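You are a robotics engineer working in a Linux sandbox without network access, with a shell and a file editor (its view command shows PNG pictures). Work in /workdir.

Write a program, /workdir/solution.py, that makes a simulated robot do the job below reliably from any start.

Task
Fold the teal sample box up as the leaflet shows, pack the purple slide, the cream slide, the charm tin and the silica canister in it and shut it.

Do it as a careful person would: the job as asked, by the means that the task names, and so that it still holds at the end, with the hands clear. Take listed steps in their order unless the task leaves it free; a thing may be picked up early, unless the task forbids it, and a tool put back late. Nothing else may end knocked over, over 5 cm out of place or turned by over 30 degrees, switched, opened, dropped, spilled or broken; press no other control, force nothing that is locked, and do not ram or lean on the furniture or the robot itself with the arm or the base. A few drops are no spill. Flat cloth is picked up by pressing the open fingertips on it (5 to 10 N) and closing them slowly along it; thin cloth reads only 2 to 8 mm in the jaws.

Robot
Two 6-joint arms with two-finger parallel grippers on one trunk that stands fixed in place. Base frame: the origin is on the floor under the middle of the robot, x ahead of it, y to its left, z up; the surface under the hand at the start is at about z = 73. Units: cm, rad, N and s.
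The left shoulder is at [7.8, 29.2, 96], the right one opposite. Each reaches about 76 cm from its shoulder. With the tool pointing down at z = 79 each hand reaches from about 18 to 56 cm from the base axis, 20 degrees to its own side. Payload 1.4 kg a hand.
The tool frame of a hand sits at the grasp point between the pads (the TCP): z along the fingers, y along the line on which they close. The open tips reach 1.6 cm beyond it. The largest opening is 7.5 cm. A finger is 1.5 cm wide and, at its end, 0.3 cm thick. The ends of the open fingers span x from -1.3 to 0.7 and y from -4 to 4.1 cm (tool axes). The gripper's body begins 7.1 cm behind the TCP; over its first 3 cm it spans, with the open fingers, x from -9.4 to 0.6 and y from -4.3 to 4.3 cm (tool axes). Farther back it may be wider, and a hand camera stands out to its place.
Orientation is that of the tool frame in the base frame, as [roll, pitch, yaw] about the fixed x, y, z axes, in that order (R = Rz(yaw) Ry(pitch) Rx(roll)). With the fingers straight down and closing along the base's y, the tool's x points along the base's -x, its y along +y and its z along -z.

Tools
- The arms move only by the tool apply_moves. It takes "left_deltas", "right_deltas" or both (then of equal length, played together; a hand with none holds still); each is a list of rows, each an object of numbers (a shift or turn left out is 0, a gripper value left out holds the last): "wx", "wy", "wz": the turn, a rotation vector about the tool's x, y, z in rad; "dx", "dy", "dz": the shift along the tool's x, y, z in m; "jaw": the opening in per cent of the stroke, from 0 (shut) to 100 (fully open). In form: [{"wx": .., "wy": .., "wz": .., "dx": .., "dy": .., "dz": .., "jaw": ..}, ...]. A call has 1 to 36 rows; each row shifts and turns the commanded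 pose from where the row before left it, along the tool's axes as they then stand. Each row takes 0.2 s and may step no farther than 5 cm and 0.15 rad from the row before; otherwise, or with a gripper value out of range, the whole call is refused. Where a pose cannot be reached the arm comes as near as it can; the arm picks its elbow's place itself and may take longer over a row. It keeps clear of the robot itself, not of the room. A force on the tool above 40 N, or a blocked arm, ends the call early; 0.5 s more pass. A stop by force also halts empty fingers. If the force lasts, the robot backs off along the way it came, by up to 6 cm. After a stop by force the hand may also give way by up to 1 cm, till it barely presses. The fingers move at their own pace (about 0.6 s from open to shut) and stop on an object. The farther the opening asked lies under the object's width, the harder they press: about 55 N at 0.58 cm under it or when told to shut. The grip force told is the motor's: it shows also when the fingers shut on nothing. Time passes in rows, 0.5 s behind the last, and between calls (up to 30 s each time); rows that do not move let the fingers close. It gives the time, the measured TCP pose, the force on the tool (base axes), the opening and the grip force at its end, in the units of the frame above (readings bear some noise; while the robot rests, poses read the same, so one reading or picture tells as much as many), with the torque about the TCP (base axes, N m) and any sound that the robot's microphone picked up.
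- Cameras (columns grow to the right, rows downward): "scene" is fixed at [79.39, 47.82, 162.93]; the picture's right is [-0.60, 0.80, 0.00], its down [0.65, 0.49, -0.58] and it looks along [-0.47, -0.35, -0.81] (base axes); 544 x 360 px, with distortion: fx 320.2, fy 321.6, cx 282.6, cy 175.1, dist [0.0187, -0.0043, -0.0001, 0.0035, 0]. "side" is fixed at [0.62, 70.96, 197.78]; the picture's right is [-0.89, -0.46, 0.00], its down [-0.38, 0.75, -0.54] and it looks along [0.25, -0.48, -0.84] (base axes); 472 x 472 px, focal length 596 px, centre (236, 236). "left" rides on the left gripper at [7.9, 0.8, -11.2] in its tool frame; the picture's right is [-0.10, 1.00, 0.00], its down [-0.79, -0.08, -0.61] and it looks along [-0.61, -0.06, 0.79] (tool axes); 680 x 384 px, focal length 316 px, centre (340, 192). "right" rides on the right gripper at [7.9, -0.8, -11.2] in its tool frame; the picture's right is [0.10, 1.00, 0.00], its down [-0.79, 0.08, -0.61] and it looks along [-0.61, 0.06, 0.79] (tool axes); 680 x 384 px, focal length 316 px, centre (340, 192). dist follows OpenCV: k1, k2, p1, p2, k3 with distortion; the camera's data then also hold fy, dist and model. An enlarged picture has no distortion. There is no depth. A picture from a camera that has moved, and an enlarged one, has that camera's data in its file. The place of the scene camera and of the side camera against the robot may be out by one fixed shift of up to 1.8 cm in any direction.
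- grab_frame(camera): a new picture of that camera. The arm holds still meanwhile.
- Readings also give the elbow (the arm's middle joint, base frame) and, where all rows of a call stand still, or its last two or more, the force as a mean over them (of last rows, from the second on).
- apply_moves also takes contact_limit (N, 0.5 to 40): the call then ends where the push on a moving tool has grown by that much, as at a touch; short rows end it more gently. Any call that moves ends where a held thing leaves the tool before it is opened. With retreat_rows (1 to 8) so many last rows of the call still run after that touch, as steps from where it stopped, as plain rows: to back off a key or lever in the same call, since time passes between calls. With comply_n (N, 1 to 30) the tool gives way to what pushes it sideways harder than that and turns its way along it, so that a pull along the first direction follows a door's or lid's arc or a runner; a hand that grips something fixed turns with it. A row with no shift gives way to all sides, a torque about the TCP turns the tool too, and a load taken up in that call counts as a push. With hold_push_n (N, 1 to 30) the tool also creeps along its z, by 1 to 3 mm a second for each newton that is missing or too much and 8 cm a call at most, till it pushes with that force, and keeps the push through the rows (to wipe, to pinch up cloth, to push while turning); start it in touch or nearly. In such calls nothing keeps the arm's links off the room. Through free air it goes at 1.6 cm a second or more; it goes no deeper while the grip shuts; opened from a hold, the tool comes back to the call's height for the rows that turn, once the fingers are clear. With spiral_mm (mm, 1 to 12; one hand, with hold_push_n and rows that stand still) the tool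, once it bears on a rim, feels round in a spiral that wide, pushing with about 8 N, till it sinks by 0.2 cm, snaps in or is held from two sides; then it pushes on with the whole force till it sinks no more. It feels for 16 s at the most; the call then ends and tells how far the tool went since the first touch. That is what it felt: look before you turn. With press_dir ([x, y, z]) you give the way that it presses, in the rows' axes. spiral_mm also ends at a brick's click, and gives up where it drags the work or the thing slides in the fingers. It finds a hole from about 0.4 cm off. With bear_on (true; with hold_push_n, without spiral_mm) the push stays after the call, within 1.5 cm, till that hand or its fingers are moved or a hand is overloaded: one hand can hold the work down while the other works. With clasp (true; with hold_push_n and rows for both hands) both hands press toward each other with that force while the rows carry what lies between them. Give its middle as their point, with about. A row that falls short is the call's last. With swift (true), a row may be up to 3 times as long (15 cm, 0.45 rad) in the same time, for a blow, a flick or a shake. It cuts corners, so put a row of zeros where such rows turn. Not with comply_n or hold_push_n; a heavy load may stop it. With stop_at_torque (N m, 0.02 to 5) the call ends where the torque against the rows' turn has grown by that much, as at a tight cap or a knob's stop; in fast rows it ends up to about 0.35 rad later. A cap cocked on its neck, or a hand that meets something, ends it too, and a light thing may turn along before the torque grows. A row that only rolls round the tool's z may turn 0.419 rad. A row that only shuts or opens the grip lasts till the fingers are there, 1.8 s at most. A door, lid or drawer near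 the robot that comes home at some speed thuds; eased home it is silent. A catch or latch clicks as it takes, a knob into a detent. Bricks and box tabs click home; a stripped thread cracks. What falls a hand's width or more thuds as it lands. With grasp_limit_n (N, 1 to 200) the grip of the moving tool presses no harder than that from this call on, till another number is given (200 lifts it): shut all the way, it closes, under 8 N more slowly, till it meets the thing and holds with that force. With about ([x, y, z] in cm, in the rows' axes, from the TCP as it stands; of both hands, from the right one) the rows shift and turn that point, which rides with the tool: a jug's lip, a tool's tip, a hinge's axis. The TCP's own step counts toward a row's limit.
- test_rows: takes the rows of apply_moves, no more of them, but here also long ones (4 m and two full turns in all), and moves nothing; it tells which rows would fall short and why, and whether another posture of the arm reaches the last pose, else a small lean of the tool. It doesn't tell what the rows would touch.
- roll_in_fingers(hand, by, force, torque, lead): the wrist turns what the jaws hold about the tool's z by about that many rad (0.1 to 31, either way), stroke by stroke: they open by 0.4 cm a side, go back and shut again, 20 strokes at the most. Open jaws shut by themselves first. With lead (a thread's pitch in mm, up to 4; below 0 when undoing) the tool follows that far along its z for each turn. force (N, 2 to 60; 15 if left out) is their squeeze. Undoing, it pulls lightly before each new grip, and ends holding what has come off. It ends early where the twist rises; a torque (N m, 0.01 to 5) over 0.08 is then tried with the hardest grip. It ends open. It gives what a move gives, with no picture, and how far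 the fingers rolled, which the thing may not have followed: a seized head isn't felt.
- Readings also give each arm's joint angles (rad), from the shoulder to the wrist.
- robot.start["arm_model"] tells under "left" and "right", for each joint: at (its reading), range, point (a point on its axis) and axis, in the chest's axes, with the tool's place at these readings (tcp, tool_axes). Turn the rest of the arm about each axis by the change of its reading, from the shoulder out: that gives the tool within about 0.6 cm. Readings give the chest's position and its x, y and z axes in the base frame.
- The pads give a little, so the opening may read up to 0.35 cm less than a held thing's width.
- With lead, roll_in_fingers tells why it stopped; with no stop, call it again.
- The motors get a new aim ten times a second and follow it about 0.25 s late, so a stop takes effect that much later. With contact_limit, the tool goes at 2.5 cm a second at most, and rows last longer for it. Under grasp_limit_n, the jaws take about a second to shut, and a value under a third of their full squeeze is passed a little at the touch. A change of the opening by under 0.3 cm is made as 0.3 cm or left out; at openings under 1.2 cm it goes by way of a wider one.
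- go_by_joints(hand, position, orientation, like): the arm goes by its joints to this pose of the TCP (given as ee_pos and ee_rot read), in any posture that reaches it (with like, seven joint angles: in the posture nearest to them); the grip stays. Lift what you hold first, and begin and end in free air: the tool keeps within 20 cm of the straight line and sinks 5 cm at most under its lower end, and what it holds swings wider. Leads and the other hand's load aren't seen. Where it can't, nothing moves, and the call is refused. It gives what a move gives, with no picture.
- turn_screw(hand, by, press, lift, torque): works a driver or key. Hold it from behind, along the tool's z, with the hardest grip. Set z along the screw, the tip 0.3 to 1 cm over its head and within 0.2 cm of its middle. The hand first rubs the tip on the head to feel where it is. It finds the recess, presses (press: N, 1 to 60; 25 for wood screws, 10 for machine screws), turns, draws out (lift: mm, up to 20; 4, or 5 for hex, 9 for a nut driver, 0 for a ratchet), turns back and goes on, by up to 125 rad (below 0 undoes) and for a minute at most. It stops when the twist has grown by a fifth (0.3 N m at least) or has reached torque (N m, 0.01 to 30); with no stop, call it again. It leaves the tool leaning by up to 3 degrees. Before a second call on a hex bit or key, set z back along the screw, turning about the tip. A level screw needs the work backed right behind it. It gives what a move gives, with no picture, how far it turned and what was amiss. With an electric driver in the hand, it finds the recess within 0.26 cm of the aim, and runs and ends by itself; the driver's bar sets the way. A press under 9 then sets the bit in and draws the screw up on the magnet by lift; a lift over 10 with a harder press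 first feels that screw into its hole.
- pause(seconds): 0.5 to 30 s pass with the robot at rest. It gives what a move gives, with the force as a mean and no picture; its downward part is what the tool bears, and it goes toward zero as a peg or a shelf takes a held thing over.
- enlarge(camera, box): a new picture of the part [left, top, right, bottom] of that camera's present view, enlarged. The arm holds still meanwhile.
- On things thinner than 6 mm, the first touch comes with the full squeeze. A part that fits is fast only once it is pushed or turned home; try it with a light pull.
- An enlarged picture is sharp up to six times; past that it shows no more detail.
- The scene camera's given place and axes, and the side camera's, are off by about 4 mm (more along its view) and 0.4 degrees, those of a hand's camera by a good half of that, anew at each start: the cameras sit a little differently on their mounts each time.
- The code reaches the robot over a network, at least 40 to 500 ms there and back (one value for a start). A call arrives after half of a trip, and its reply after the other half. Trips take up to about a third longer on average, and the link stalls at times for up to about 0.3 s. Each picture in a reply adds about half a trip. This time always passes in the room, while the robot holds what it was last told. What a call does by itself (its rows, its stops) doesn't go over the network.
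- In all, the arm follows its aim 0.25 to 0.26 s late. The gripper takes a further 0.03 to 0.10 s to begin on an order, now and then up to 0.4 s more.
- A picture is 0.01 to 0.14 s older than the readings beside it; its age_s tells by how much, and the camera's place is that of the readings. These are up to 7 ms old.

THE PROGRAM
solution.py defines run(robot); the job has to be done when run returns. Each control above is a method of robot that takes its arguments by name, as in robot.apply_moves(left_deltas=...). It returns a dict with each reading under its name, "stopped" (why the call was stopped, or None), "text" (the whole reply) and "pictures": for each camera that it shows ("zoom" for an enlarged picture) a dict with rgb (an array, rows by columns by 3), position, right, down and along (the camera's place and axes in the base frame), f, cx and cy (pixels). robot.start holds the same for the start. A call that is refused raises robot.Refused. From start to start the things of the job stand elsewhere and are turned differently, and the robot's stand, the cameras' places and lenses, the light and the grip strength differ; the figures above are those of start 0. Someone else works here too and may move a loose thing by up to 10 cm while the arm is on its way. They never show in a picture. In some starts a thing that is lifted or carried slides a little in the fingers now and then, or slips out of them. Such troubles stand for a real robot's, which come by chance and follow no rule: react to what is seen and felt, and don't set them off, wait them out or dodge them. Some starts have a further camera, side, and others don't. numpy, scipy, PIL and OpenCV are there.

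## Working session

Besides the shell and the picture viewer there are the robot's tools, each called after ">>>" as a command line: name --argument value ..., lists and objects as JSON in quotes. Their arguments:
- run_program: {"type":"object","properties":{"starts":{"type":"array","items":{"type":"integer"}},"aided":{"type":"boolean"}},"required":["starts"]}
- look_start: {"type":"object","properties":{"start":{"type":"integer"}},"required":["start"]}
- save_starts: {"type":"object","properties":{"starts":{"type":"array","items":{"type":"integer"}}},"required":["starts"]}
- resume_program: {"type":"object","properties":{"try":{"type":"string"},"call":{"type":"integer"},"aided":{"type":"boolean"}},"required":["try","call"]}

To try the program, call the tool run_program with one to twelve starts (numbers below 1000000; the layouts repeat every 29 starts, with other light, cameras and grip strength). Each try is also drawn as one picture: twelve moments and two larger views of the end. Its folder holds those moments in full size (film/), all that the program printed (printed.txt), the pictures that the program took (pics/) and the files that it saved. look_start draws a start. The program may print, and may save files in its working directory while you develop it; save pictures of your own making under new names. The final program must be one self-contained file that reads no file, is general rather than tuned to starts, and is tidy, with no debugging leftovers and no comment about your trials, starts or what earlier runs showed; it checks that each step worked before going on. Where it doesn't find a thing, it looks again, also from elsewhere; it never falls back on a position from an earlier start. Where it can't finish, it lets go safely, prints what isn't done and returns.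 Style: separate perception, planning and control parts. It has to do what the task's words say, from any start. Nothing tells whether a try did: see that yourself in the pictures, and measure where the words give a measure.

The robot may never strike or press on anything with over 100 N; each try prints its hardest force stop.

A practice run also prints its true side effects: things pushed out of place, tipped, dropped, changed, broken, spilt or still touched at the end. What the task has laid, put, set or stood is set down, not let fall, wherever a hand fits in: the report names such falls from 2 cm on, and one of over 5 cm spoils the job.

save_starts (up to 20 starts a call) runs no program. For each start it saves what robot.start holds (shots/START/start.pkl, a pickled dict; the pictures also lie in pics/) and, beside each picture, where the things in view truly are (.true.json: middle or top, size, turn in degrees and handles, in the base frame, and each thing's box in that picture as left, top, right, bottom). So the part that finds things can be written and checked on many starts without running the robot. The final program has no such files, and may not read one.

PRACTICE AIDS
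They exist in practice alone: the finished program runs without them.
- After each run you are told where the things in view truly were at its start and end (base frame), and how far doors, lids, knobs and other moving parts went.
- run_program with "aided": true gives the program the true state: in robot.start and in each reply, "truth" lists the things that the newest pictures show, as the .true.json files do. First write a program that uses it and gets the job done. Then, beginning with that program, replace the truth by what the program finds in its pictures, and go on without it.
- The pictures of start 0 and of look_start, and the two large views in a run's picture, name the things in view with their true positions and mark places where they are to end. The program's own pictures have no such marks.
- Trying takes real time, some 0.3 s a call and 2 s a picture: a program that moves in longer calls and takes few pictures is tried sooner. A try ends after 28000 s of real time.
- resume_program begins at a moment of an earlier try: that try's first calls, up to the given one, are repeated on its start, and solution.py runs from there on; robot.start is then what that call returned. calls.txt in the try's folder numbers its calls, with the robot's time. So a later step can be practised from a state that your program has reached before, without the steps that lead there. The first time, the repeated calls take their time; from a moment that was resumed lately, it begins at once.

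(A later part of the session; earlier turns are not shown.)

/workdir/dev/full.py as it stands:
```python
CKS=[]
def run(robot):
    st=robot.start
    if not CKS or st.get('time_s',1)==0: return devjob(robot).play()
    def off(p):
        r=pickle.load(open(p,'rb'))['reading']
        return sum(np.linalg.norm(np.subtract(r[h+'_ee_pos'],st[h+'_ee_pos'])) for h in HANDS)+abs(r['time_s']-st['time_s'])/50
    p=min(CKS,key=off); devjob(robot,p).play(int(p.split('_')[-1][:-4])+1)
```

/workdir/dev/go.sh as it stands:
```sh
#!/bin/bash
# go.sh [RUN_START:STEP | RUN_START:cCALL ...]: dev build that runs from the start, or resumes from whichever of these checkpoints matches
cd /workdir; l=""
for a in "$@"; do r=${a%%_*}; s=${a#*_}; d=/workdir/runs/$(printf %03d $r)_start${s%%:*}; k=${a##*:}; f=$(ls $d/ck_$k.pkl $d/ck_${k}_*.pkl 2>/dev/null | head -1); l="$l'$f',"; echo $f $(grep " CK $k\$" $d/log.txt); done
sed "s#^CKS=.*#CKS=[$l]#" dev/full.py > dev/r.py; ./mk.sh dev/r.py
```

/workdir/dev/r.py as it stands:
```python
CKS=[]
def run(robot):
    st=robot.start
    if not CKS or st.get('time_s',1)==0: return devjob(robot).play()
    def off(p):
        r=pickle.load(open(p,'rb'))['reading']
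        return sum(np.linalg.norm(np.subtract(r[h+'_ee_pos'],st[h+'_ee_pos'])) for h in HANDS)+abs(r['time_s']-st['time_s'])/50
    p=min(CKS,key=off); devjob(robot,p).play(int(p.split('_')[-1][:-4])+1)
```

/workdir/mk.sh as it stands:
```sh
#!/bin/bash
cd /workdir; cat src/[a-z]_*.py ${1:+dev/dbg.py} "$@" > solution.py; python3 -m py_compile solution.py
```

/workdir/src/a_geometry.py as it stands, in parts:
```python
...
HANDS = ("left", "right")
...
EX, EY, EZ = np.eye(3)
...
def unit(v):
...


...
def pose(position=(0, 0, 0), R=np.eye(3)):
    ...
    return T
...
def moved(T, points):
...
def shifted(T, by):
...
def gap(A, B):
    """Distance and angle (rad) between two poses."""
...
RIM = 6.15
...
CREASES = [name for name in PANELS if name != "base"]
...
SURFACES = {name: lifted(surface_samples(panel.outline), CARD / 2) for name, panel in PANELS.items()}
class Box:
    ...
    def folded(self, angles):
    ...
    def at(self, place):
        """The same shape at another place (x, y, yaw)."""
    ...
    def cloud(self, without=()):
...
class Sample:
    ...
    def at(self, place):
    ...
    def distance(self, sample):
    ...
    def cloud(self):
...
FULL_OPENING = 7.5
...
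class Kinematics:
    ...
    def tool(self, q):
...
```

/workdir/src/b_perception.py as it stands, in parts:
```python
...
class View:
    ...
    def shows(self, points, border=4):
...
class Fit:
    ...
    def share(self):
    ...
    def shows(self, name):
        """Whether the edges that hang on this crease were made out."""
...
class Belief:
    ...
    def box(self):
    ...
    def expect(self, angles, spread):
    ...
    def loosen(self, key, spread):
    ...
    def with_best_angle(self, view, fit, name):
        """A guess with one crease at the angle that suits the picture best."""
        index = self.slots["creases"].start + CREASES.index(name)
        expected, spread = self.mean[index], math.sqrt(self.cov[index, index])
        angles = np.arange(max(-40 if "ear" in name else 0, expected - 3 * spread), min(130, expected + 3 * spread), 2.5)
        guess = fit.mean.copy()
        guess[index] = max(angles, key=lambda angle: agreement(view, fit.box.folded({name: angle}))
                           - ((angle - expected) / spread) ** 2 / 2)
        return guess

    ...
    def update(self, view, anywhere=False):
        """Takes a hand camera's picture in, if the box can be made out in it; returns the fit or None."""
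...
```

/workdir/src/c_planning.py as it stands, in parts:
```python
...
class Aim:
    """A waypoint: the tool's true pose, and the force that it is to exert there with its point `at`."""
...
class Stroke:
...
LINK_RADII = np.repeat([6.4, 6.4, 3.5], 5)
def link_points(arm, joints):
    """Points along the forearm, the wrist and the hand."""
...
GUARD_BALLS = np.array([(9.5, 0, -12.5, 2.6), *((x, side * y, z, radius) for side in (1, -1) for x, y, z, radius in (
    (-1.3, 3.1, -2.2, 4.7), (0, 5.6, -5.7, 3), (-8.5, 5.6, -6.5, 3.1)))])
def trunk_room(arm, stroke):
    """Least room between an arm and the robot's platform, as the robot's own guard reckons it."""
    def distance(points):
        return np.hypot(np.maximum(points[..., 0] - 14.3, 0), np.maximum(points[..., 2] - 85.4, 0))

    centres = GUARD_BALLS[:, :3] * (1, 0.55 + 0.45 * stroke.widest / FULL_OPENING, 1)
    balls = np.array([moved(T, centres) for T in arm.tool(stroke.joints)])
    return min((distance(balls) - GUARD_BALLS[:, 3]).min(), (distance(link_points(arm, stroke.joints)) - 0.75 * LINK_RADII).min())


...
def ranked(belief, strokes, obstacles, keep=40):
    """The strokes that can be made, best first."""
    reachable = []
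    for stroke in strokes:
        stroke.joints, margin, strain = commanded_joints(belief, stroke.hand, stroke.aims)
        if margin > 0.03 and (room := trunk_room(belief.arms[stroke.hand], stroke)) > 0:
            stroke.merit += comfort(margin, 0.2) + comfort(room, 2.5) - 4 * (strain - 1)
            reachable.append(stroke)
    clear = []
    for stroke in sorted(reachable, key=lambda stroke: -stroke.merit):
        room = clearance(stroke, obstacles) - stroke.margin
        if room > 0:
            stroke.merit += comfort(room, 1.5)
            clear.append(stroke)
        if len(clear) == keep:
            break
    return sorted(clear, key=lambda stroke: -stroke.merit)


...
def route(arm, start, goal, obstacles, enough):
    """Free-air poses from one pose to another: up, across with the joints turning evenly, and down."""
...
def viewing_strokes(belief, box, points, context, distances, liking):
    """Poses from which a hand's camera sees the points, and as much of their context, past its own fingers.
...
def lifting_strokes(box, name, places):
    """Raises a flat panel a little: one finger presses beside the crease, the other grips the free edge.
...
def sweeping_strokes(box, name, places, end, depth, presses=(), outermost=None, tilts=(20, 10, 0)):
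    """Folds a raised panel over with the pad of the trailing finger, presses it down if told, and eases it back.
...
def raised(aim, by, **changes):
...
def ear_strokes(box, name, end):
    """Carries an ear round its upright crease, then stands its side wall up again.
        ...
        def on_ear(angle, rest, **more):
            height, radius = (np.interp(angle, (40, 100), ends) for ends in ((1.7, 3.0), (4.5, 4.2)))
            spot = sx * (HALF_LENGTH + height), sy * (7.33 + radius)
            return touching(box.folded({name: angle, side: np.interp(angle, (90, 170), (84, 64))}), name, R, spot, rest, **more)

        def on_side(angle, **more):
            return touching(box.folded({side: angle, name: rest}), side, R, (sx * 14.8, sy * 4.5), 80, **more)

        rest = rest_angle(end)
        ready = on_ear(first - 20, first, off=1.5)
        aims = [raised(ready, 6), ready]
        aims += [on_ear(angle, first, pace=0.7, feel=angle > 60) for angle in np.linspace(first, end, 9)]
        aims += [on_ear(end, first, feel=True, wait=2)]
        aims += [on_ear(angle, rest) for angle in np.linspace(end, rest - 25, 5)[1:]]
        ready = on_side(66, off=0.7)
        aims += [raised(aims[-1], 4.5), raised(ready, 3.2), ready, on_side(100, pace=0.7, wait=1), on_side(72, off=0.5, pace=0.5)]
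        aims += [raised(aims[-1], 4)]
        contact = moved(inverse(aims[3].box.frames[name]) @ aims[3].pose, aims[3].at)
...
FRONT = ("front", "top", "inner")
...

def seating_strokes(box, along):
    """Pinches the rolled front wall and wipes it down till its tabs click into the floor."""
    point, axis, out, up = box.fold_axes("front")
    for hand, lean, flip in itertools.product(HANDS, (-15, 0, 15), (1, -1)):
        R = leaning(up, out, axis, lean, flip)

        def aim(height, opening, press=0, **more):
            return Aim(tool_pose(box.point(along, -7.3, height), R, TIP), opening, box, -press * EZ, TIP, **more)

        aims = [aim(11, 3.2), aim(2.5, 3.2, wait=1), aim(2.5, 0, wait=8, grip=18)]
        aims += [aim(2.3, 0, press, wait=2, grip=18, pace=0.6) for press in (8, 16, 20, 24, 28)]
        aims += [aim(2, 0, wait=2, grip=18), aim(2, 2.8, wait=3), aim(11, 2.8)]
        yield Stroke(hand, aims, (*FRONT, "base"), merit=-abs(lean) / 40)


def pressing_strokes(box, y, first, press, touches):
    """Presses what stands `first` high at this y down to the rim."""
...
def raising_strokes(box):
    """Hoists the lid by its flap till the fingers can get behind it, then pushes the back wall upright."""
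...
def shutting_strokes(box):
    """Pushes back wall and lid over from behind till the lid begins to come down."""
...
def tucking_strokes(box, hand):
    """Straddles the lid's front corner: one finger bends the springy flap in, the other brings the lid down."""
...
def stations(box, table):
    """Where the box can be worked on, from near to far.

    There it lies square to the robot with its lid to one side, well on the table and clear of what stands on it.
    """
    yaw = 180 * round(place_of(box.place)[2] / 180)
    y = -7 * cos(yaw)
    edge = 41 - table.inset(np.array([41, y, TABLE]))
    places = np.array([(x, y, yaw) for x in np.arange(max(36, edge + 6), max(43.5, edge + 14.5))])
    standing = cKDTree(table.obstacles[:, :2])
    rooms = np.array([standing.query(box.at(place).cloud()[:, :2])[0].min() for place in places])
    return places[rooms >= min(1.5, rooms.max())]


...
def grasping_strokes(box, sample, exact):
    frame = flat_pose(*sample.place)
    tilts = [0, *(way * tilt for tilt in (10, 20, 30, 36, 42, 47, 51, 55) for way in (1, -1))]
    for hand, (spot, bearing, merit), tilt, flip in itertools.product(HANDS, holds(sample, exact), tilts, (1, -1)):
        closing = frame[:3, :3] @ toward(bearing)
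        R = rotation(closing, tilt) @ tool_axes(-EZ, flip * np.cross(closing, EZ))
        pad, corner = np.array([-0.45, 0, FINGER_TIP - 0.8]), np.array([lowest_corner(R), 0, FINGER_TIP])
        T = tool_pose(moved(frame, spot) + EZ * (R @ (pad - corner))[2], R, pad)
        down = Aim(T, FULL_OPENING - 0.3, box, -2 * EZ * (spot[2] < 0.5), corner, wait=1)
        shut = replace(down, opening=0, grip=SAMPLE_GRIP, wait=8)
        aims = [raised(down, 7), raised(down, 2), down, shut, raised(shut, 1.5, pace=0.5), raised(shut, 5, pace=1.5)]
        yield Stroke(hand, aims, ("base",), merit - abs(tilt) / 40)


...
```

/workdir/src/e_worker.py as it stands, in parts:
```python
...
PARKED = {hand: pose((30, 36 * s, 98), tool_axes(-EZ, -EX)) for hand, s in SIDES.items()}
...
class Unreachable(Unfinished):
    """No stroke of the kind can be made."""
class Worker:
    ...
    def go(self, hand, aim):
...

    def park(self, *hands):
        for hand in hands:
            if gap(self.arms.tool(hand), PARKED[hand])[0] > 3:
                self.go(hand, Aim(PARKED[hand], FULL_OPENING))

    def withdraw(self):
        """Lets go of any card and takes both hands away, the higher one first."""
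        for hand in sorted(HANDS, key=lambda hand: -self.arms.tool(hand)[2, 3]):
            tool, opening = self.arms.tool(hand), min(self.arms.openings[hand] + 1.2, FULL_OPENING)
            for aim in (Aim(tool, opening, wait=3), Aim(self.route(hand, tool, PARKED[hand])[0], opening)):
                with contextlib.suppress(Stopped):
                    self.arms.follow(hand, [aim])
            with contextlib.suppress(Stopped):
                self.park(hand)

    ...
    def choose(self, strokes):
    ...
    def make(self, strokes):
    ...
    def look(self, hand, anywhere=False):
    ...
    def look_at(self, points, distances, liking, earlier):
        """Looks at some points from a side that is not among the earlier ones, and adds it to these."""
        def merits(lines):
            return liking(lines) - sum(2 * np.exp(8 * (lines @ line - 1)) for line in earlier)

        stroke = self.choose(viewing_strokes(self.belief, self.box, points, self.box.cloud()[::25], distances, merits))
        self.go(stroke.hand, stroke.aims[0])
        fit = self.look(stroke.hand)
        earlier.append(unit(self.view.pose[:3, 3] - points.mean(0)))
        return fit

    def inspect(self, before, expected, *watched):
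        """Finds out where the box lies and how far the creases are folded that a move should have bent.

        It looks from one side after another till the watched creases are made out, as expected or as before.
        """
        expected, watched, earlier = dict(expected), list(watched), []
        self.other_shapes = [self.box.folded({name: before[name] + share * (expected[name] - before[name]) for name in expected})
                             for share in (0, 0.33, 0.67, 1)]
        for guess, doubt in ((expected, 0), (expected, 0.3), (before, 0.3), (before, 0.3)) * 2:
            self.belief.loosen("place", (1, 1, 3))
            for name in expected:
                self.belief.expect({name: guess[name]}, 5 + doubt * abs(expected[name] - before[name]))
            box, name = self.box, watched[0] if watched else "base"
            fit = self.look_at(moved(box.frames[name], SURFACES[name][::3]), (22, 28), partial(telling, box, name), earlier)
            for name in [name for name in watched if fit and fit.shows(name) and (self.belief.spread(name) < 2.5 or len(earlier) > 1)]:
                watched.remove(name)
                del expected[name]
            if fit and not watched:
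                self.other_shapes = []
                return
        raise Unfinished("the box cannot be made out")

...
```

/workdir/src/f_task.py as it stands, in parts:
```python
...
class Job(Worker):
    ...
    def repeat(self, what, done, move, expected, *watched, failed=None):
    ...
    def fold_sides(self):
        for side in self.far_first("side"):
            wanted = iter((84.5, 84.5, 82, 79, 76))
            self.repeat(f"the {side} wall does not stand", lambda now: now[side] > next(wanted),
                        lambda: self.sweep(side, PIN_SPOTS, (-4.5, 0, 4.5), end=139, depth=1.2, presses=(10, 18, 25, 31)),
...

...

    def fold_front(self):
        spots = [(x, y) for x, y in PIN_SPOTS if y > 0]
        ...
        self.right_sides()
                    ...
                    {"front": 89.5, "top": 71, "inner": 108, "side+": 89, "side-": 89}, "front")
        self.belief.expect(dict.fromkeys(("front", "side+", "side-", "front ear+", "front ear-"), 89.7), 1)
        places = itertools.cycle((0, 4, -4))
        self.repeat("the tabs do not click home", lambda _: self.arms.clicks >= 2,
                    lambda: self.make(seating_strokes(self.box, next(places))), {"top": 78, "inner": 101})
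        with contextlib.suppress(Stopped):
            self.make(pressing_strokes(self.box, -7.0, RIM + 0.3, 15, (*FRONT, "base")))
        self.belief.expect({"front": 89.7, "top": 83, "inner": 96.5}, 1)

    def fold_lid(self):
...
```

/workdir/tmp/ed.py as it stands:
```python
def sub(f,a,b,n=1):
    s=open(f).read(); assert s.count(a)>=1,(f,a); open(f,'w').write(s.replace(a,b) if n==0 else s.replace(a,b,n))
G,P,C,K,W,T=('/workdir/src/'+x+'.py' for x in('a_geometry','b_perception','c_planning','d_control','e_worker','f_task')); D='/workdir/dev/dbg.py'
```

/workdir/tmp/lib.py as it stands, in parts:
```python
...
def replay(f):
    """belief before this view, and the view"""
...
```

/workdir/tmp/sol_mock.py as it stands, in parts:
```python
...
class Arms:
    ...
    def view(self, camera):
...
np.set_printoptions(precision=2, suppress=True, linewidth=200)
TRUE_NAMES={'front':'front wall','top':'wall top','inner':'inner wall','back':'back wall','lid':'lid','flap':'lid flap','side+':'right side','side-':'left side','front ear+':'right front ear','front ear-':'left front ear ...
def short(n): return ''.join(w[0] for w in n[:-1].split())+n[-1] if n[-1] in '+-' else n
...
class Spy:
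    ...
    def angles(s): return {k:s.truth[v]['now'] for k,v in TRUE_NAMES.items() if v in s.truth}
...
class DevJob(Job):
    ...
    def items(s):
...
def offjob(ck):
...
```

View /workdir/tmp/a.png

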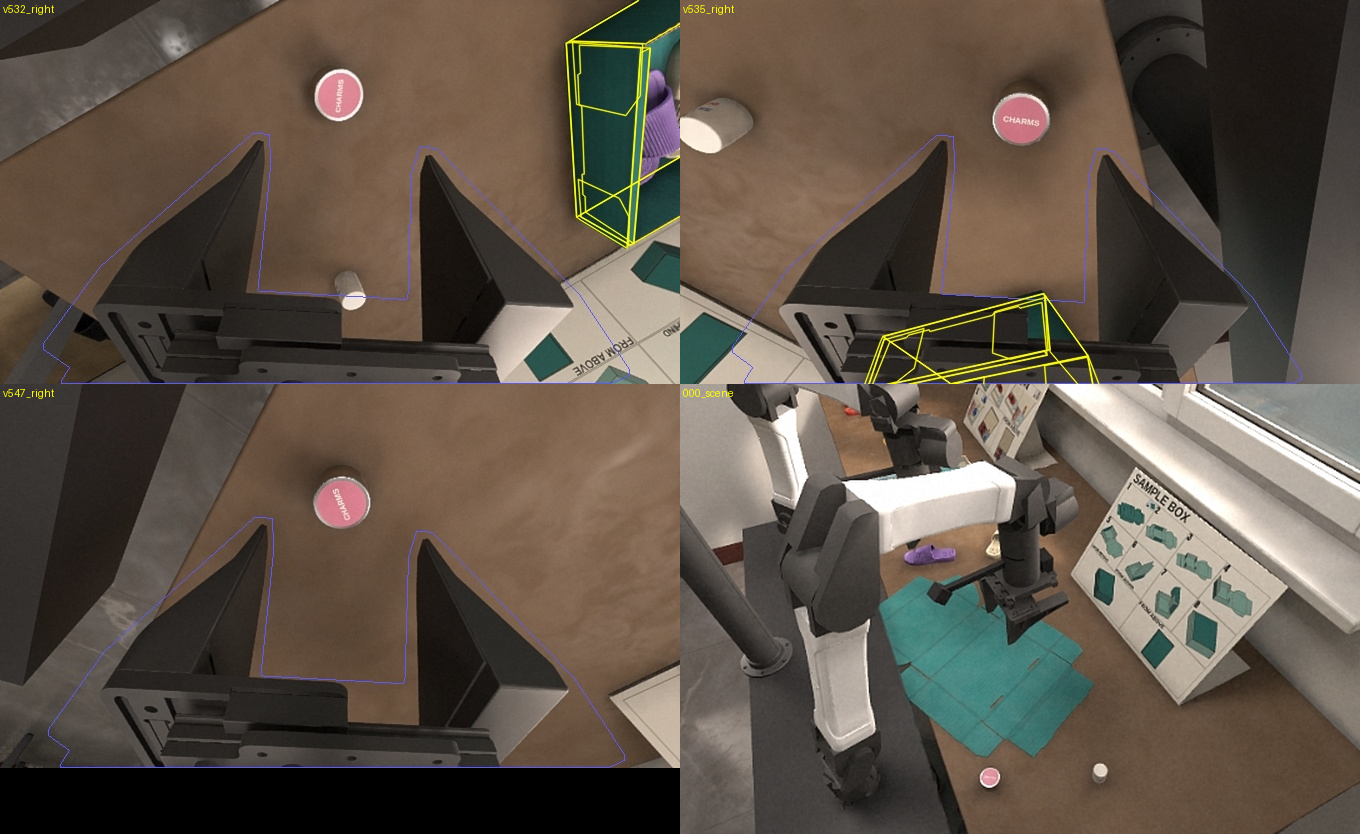

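```bash
cd /workdir && cp -r src dev/src_ctx13 && cat > tmp/st.py <<'E'
exec(open('/workdir/tmp/lib.py').read())
j=offjob('/workdir/runs/102_start2/ck_5.pkl'); b0=j.box; no=np.zeros((0,3))
flat={n:0 for n in CREASES}
def best(strokes):
    r=ranked(j.belief,strokes,no,4); return f"{r[0].merit:5.1f}{r[0].hand[0]}" if r else '   -- '
for yaw,y in ((180,7),(0,-7)):
    near='+' if yaw==180 else '-'; far='-' if yaw==180 else '+'
    xs=np.arange(36,49,2.); print('yaw',yaw,' '*8,'     '.join(f'{x:.0f}' for x in xs))
    S=flat|{'side+':87,'side-':87}|{n:-15 for n in CREASES if 'ear' in n}
    kinds={'be near':lambda b:ear_strokes(b.folded(S),'back ear'+near,174),'fe near':lambda b:ear_strokes(b.folded(S),'front ear'+near,174),
      'be far':lambda b:ear_strokes(b.folded(S),'back ear'+far,174),
      'lift near':lambda b:lifting_strokes(b.folded(flat),'side'+near,(-4.5,0,4.5)),
      'side near':lambda b:sweeping_strokes(b.folded(flat|{'side'+near:10}),'side'+near,(-4.5,0,4.5),end=139,depth=1.2,presses=(10,18,25,31)),
      'raise':lambda b:raising_strokes(b.folded({'back':0})),'shut':lambda b:shutting_strokes(b),
      'tuck':lambda b:[s for h in HANDS for s in tucking_strokes(b.folded({'back':90,'lid':52}),h)]}
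    for k,f in kinds.items(): print(f'{k:14}',*[best(f(b0.at((x,y,yaw)))) for x in xs],flush=True)
E
time python3 tmp/st.py
```

```text
yaw 180          36     38     40     42     44     46     48
be near           --   -2.2l  -1.1r  -0.5r  -0.4r  -0.3l  -0.3l
fe near           --   -1.4l  -0.9l  -0.4l  -0.4l  -0.3l  -0.3l
be far          -0.4r  -0.4r  -0.4r  -0.8r  -1.0r    --     -- 
lift near         --   -1.4l  -0.2l   0.0l  -0.0l  -0.1l  -0.1l
side near         --   -0.5l  -0.2l   0.0l   0.0l   0.0l   0.0l
raise            0.0r   0.0r  -0.0r  -0.1r  -0.2r  -0.2r  -0.2r
shut             0.0r   0.0r   0.0r   0.0r   0.0r   0.0r  -0.0r
tuck             0.0l  -0.0l  -0.1l  -0.1l  -0.1l  -0.1l  -0.1l
yaw 0          36     38     40     42     44     46     48
be near           --     --   -0.9l  -0.4l  -0.4l  -0.3l  -0.3r
fe near           --   -1.5r  -0.9r  -0.7r  -0.4r  -0.4r  -0.3r
be far          -0.4l  -0.4l  -0.4l  -0.8l  -1.0l    --     -- 
lift near         --   -1.6r  -0.1l   0.0r  -0.0r  -0.1r  -0.1r
side near       -1.3l  -0.5l  -0.2l   0.0l   0.0l   0.0l   0.0l
raise            0.0l  -0.0l  -0.1l  -0.1l  -0.2l  -0.2l  -0.2l
shut             0.0l   0.0l   0.0l   0.0l   0.0l   0.0l  -0.0l
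tuck             0.0r   0.0r  -0.0r  -0.1r  -0.1r  -0.1r  -0.1r
real	1m1.180s
user	1m1.298s
sys	0m0.040s
```

```bash
cd /workdir && cat > tmp/e1.py <<'E'
exec(open('/workdir/tmp/ed.py').read())
# seating with a light pinch
sub(C,'''def seating_strokes(box, along):
    """Pinches the rolled front wall and wipes it down till its tabs click into the floor."""''','''def seating_strokes(box, along, grip):
    """Pinches the rolled front wall and wipes it down till its tabs click into the floor.

    The pinch is light: it has to line the tabs up with their slots, but a hard one would lock the wall on the ears.
    """''')
sub(C,'''        aims = [aim(11, 3.2), aim(2.5, 3.2, wait=1), aim(2.5, 0, wait=8, grip=18)]
        aims += [aim(2.3, 0, press, wait=2, grip=18, pace=0.6) for press in (8, 16, 20, 24, 28)]
        aims += [aim(2, 0, wait=2, grip=18), aim(2, 2.8, wait=3), aim(11, 2.8)]''','''        aims = [aim(11, 3.2), aim(2.8, 3.2, wait=1), aim(2.8, 0, wait=10, grip=grip)]
        aims += [aim(2.6, 0, share * grip, wait=2, grip=grip, pace=0.5) for share in (1, 1.5, 2, 2.5)]
        aims += [aim(0.8, 0, 3, wait=1, grip=grip), aim(0.8, 2.8, wait=3), aim(11, 2.8)]''')
sub(T,'''        places = itertools.cycle((0, 4, -4))
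        self.repeat("the tabs do not click home", lambda _: self.arms.clicks >= 2,
                    lambda: self.make(seating_strokes(self.box, next(places))), {"top": 78, "inner": 101})
        with contextlib.suppress(Stopped):
            self.make(pressing_strokes(self.box, -7.0, RIM + 0.3, 15, (*FRONT, "base")))
        self.belief.expect({"front": 89.7, "top": 83, "inner": 96.5}, 1)
''','''        ways = iter(((0, 7), (3, 10), (-3, 7), (0, 12)))
        self.repeat("the tabs do not click home", lambda _: self.arms.clicks >= 2,
                    lambda: self.seat_tabs(*next(ways)), {"top": 83, "inner": 96.5})
        self.belief.expect({"front": 89.7, "top": 83, "inner": 96.5}, 1)
''')
sub(T,'''    def fold_front(self):''','''    def seat_tabs(self, along, grip):
        self.make(seating_strokes(self.box, along, grip))
        self.make(pressing_strokes(self.box, -7.0, RIM + 0.3, 15, (*FRONT, "base")))

    def fold_front(self):''')
# guard
sub(C,'''    """Least room between an arm and the robot's platform, as the robot's own guard reckons it."""''','''    """Least room between an arm and the robot's platform or its own foot, as the robot's own guard reckons it."""''')
sub(C,'''    return min((distance(balls) - GUARD_BALLS[:, 3]).min(), (distance(link_points(arm, stroke.joints)) - 0.75 * LINK_RADII).min())''',
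'''    nearest = np.minimum(distance(balls), np.linalg.norm((balls - arm.foot)[..., :2], axis=-1) - 4.6)
    return min((nearest - GUARD_BALLS[:, 3]).min(), (distance(link_points(arm, stroke.joints)) - 0.75 * LINK_RADII).min())''')
sub(C,'''(room := trunk_room(belief.arms[stroke.hand], stroke)) > 0:''','''(room := trunk_room(belief.arms[stroke.hand], stroke)) > 0.6:''')
sub(C,'''ready = on_ear(first - 20, first, off=1.5)''','''ready = on_ear(first - 12, first, off=1.3)''')
sub(C,'''max(43.5, edge + 14.5)''','''max(46.5, edge + 14.5)''')
sub(C,'''        down = Aim(T, FULL_OPENING - 0.3, box, -2 * EZ * (spot[2] < 0.5), corner, wait=1)''','''        down = Aim(T, FULL_OPENING - 0.3, box, -2 * EZ * (spot[2] < 0.5), corner, pace=0.35, wait=1)''')
sub(C,'''aims = [raised(down, 7), raised(down, 2), down, shut,''','''aims = [raised(down, 7), raised(down, 1.5, pace=1.5), down, shut,''')
sub(P,'''max(-40 if "ear" in name else 0''','''max(-55 if "ear" in name else 0''')
sub(T,'''(84.5, 84.5, 82, 79, 76)''','''(83.3, 82, 80, 78, 76)''')
# withdrawing and looking
sub(W,'''            for aim in (Aim(tool, opening, wait=3), Aim(self.route(hand, tool, PARKED[hand])[0], opening)):
''','''            tool = shifted(tool, np.clip(25 - tool[0, 3], 0, 2) * EX)
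            for aim in (Aim(tool, opening, wait=3), Aim(self.route(hand, tool, PARKED[hand])[0], opening)):
''')
sub(W,'''        """Lets go of any card and takes both hands away, the higher one first."""''','''        """Lets go of any card and takes both hands away, the higher one first; one at the trunk first moves off it."""''')
sub(W,'''        stroke = self.choose(viewing_strokes(self.belief, self.box, points, self.box.cloud()[::25], distances, merits))
        self.go(stroke.hand, stroke.aims[0])
        fit = self.look(stroke.hand)
        earlier.append(unit(self.view.pose[:3, 3] - points.mean(0)))
        return fit
''','''        stroke = self.choose(viewing_strokes(self.belief, self.box, points, self.box.cloud()[::25], distances, merits))
        earlier.append(unit((stroke.aims[0].pose @ self.belief.cameras[stroke.hand])[:3, 3] - points.mean(0)))
        try:
            self.go(stroke.hand, stroke.aims[0])
        except Stopped:
            self.withdraw()
        return self.look(stroke.hand)
''')
sub(W,'''        for guess, doubt in ((expected, 0), (expected, 0.3), (before, 0.3), (before, 0.3)) * 2:
            self.belief.loosen("place", (1, 1, 3))
            for name in expected:
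                self.belief.expect({name: guess[name]}, 5 + doubt * abs(expected[name] - before[name]))
''','''        for guess, spread, doubt in ((expected, 5, 0), (expected, 9, 0.3), (before, 5, 0.3), (before, 9, 0.3),
                                     (expected, 14, 0.3), (before, 14, 0.3), (expected, 14, 0.5), (before, 14, 0.5)):
            self.belief.loosen("place", (1, 1, 3))
            self.belief.loosen("creases", [spread / 2 * (spread > 10)] * len(CREASES))
            for name in expected:
                self.belief.expect({name: guess[name]}, spread + doubt * abs(expected[name] - before[name]))
''')
sub(W,'''    def park(self, *hands):
        for hand in hands:
            if gap(self.arms.tool(hand), PARKED[hand])[0] > 3:
                self.go(hand, Aim(PARKED[hand], FULL_OPENING))
''','''    def park(self, *hands):
        for hand in hands:
            if gap(self.arms.tool(hand), PARKED[hand])[0] > 3:
                self.go(hand, Aim(PARKED[hand], FULL_OPENING))
''')
E
python3 tmp/e1.py && sed -n 1,229p src/a_geometry.py | grep -n "def \|^class \|^[A-Z_]* =" | head -70
```

```text
19:HANDS = ("left", "right")
20:TABLE = 73.0
24:class Unfinished(Exception):
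28:def other(hand):
36:def unit(v):
41:def sin(degrees):
45:def cos(degrees):
49:def wrapped(degrees):
53:def turned(vector):
58:def turn_vector(R):
62:def rotation(axis, degrees):
66:def pose(position=(0, 0, 0), R=np.eye(3)):
72:def inverse(T):
76:def moved(T, points):
80:def swung(point, axis, degrees):
86:def shifted(T, by):
90:def between(A, B, share):
95:def gap(A, B):
100:def flat_pose(x, y, yaw):
104:def heading(v):
108:def place_of(T):
113:def toward(degrees):
117:def tool_axes(z, x):
124:def tool_pose(point, R, at):
133:CARD = 0.25
134:RIM = 6.15
139:class Panel:
147:def blank_panels():
148:    def symmetric(*half):
151:    def mirrored(points, sx, sy=1):
176:PANELS = blank_panels()
177:CREASES = [name for name in PANELS if name != "base"]
180:def creases_under(name):
185:def edge_samples(outline, step):
195:def surface_samples(outline):
203:def lifted(points, z):
207:SURFACES = {name: lifted(surface_samples(panel.outline), CARD / 2) for name, panel in PANELS.items()}
210:class Box:
213:    def __init__(self, place, angles=None):
222:    def folded(self, angles):
225:    def at(self, place):
```

```bash
cd /workdir && cat > tmp/e2.py <<'E'
exec(open('/workdir/tmp/ed.py').read())
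sub(W,'''        stroke = self.choose(viewing_strokes(self.belief, self.box, points, self.box.cloud()[::25], distances, merits))
        earlier.append(unit((stroke.aims[0].pose @ self.belief.cameras[stroke.hand])[:3, 3] - points.mean(0)))
        try:
            self.go(stroke.hand, stroke.aims[0])
        except Stopped:
            self.withdraw()
        return self.look(stroke.hand)
''','''        try:
            stroke = self.choose(viewing_strokes(self.belief, self.box, points, self.box.cloud()[::25], distances, merits))
            earlier.append(unit((stroke.aims[0].pose @ self.belief.cameras[stroke.hand])[:3, 3] - points.mean(0)))
            self.go(stroke.hand, stroke.aims[0])
        except Stopped as stop:
            self.withdraw()
            raise Unreachable("a camera cannot get there") from stop
        return self.look(stroke.hand)
''')
sub(W,'''            self.belief.loosen("creases", [spread / 2 * (spread > 10)] * len(CREASES))
''','''            self.belief.loosen("creases", [4 * (spread > 10 and not fit)] * len(CREASES))
''')
sub(W,'''        expected, watched, earlier = dict(expected), list(watched), []''','''        expected, watched, earlier, fit = dict(expected), list(watched), [], None''')
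sub(W,'''            box, name = self.box, watched[0] if watched else "base"
            fit = self.look_at(moved(box.frames[name], SURFACES[name][::3]), (22, 28), partial(telling, box, name), earlier)
''','''            box, name, fit = self.box, watched[0] if watched else "base", None
            with contextlib.suppress(Unreachable):
                fit = self.look_at(moved(box.frames[name], SURFACES[name][::3]), (22, 28), partial(telling, box, name), earlier)
''')
E
python3 tmp/e2.py && ./mk.sh && cat > tmp/r1.py <<'E'
exec(open('/workdir/tmp/lib.py').read())
for n in ('v202_left','v206_right','v210_left','v214_right'):
  for sp in (5,9,14):
    b,v=replay(f'/workdir/runs/102_start0/{n}.vw'); b.expect({'side+':87,'front ear+':-14,'back ear+':-14},sp); f=b.update(v)
    print(n,sp,f and round(f.share(),2),f and f.shows('side+'),[round(b.box.angles[k]) for k in('side+','front ear+','back ear+')])
E
python3 tmp/r1.py
```

```text
v202_left 5 0.79 False [87, -14, -14]
v202_left 9 0.96 True [90, -38, -37]
v202_left 14 0.97 True [90, -38, -37]
v206_right 5 None None [87, -14, -14]
v206_right 9 None None [87, -14, -14]
v206_right 14 None None [87, -14, -14]
v210_left 5 0.88 False [87, -14, -14]
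v210_left 9 0.93 True [91, -14, -35]
v210_left 14 0.99 True [90, -39, -37]
v214_right 5 0.84 False [87, -14, -14]
v214_right 9 0.94 True [90, -36, -14]
v214_right 14 0.99 True [90, -37, -14]
```

```bash
cd /workdir
dev/go.sh
```

```text
(no output)
```

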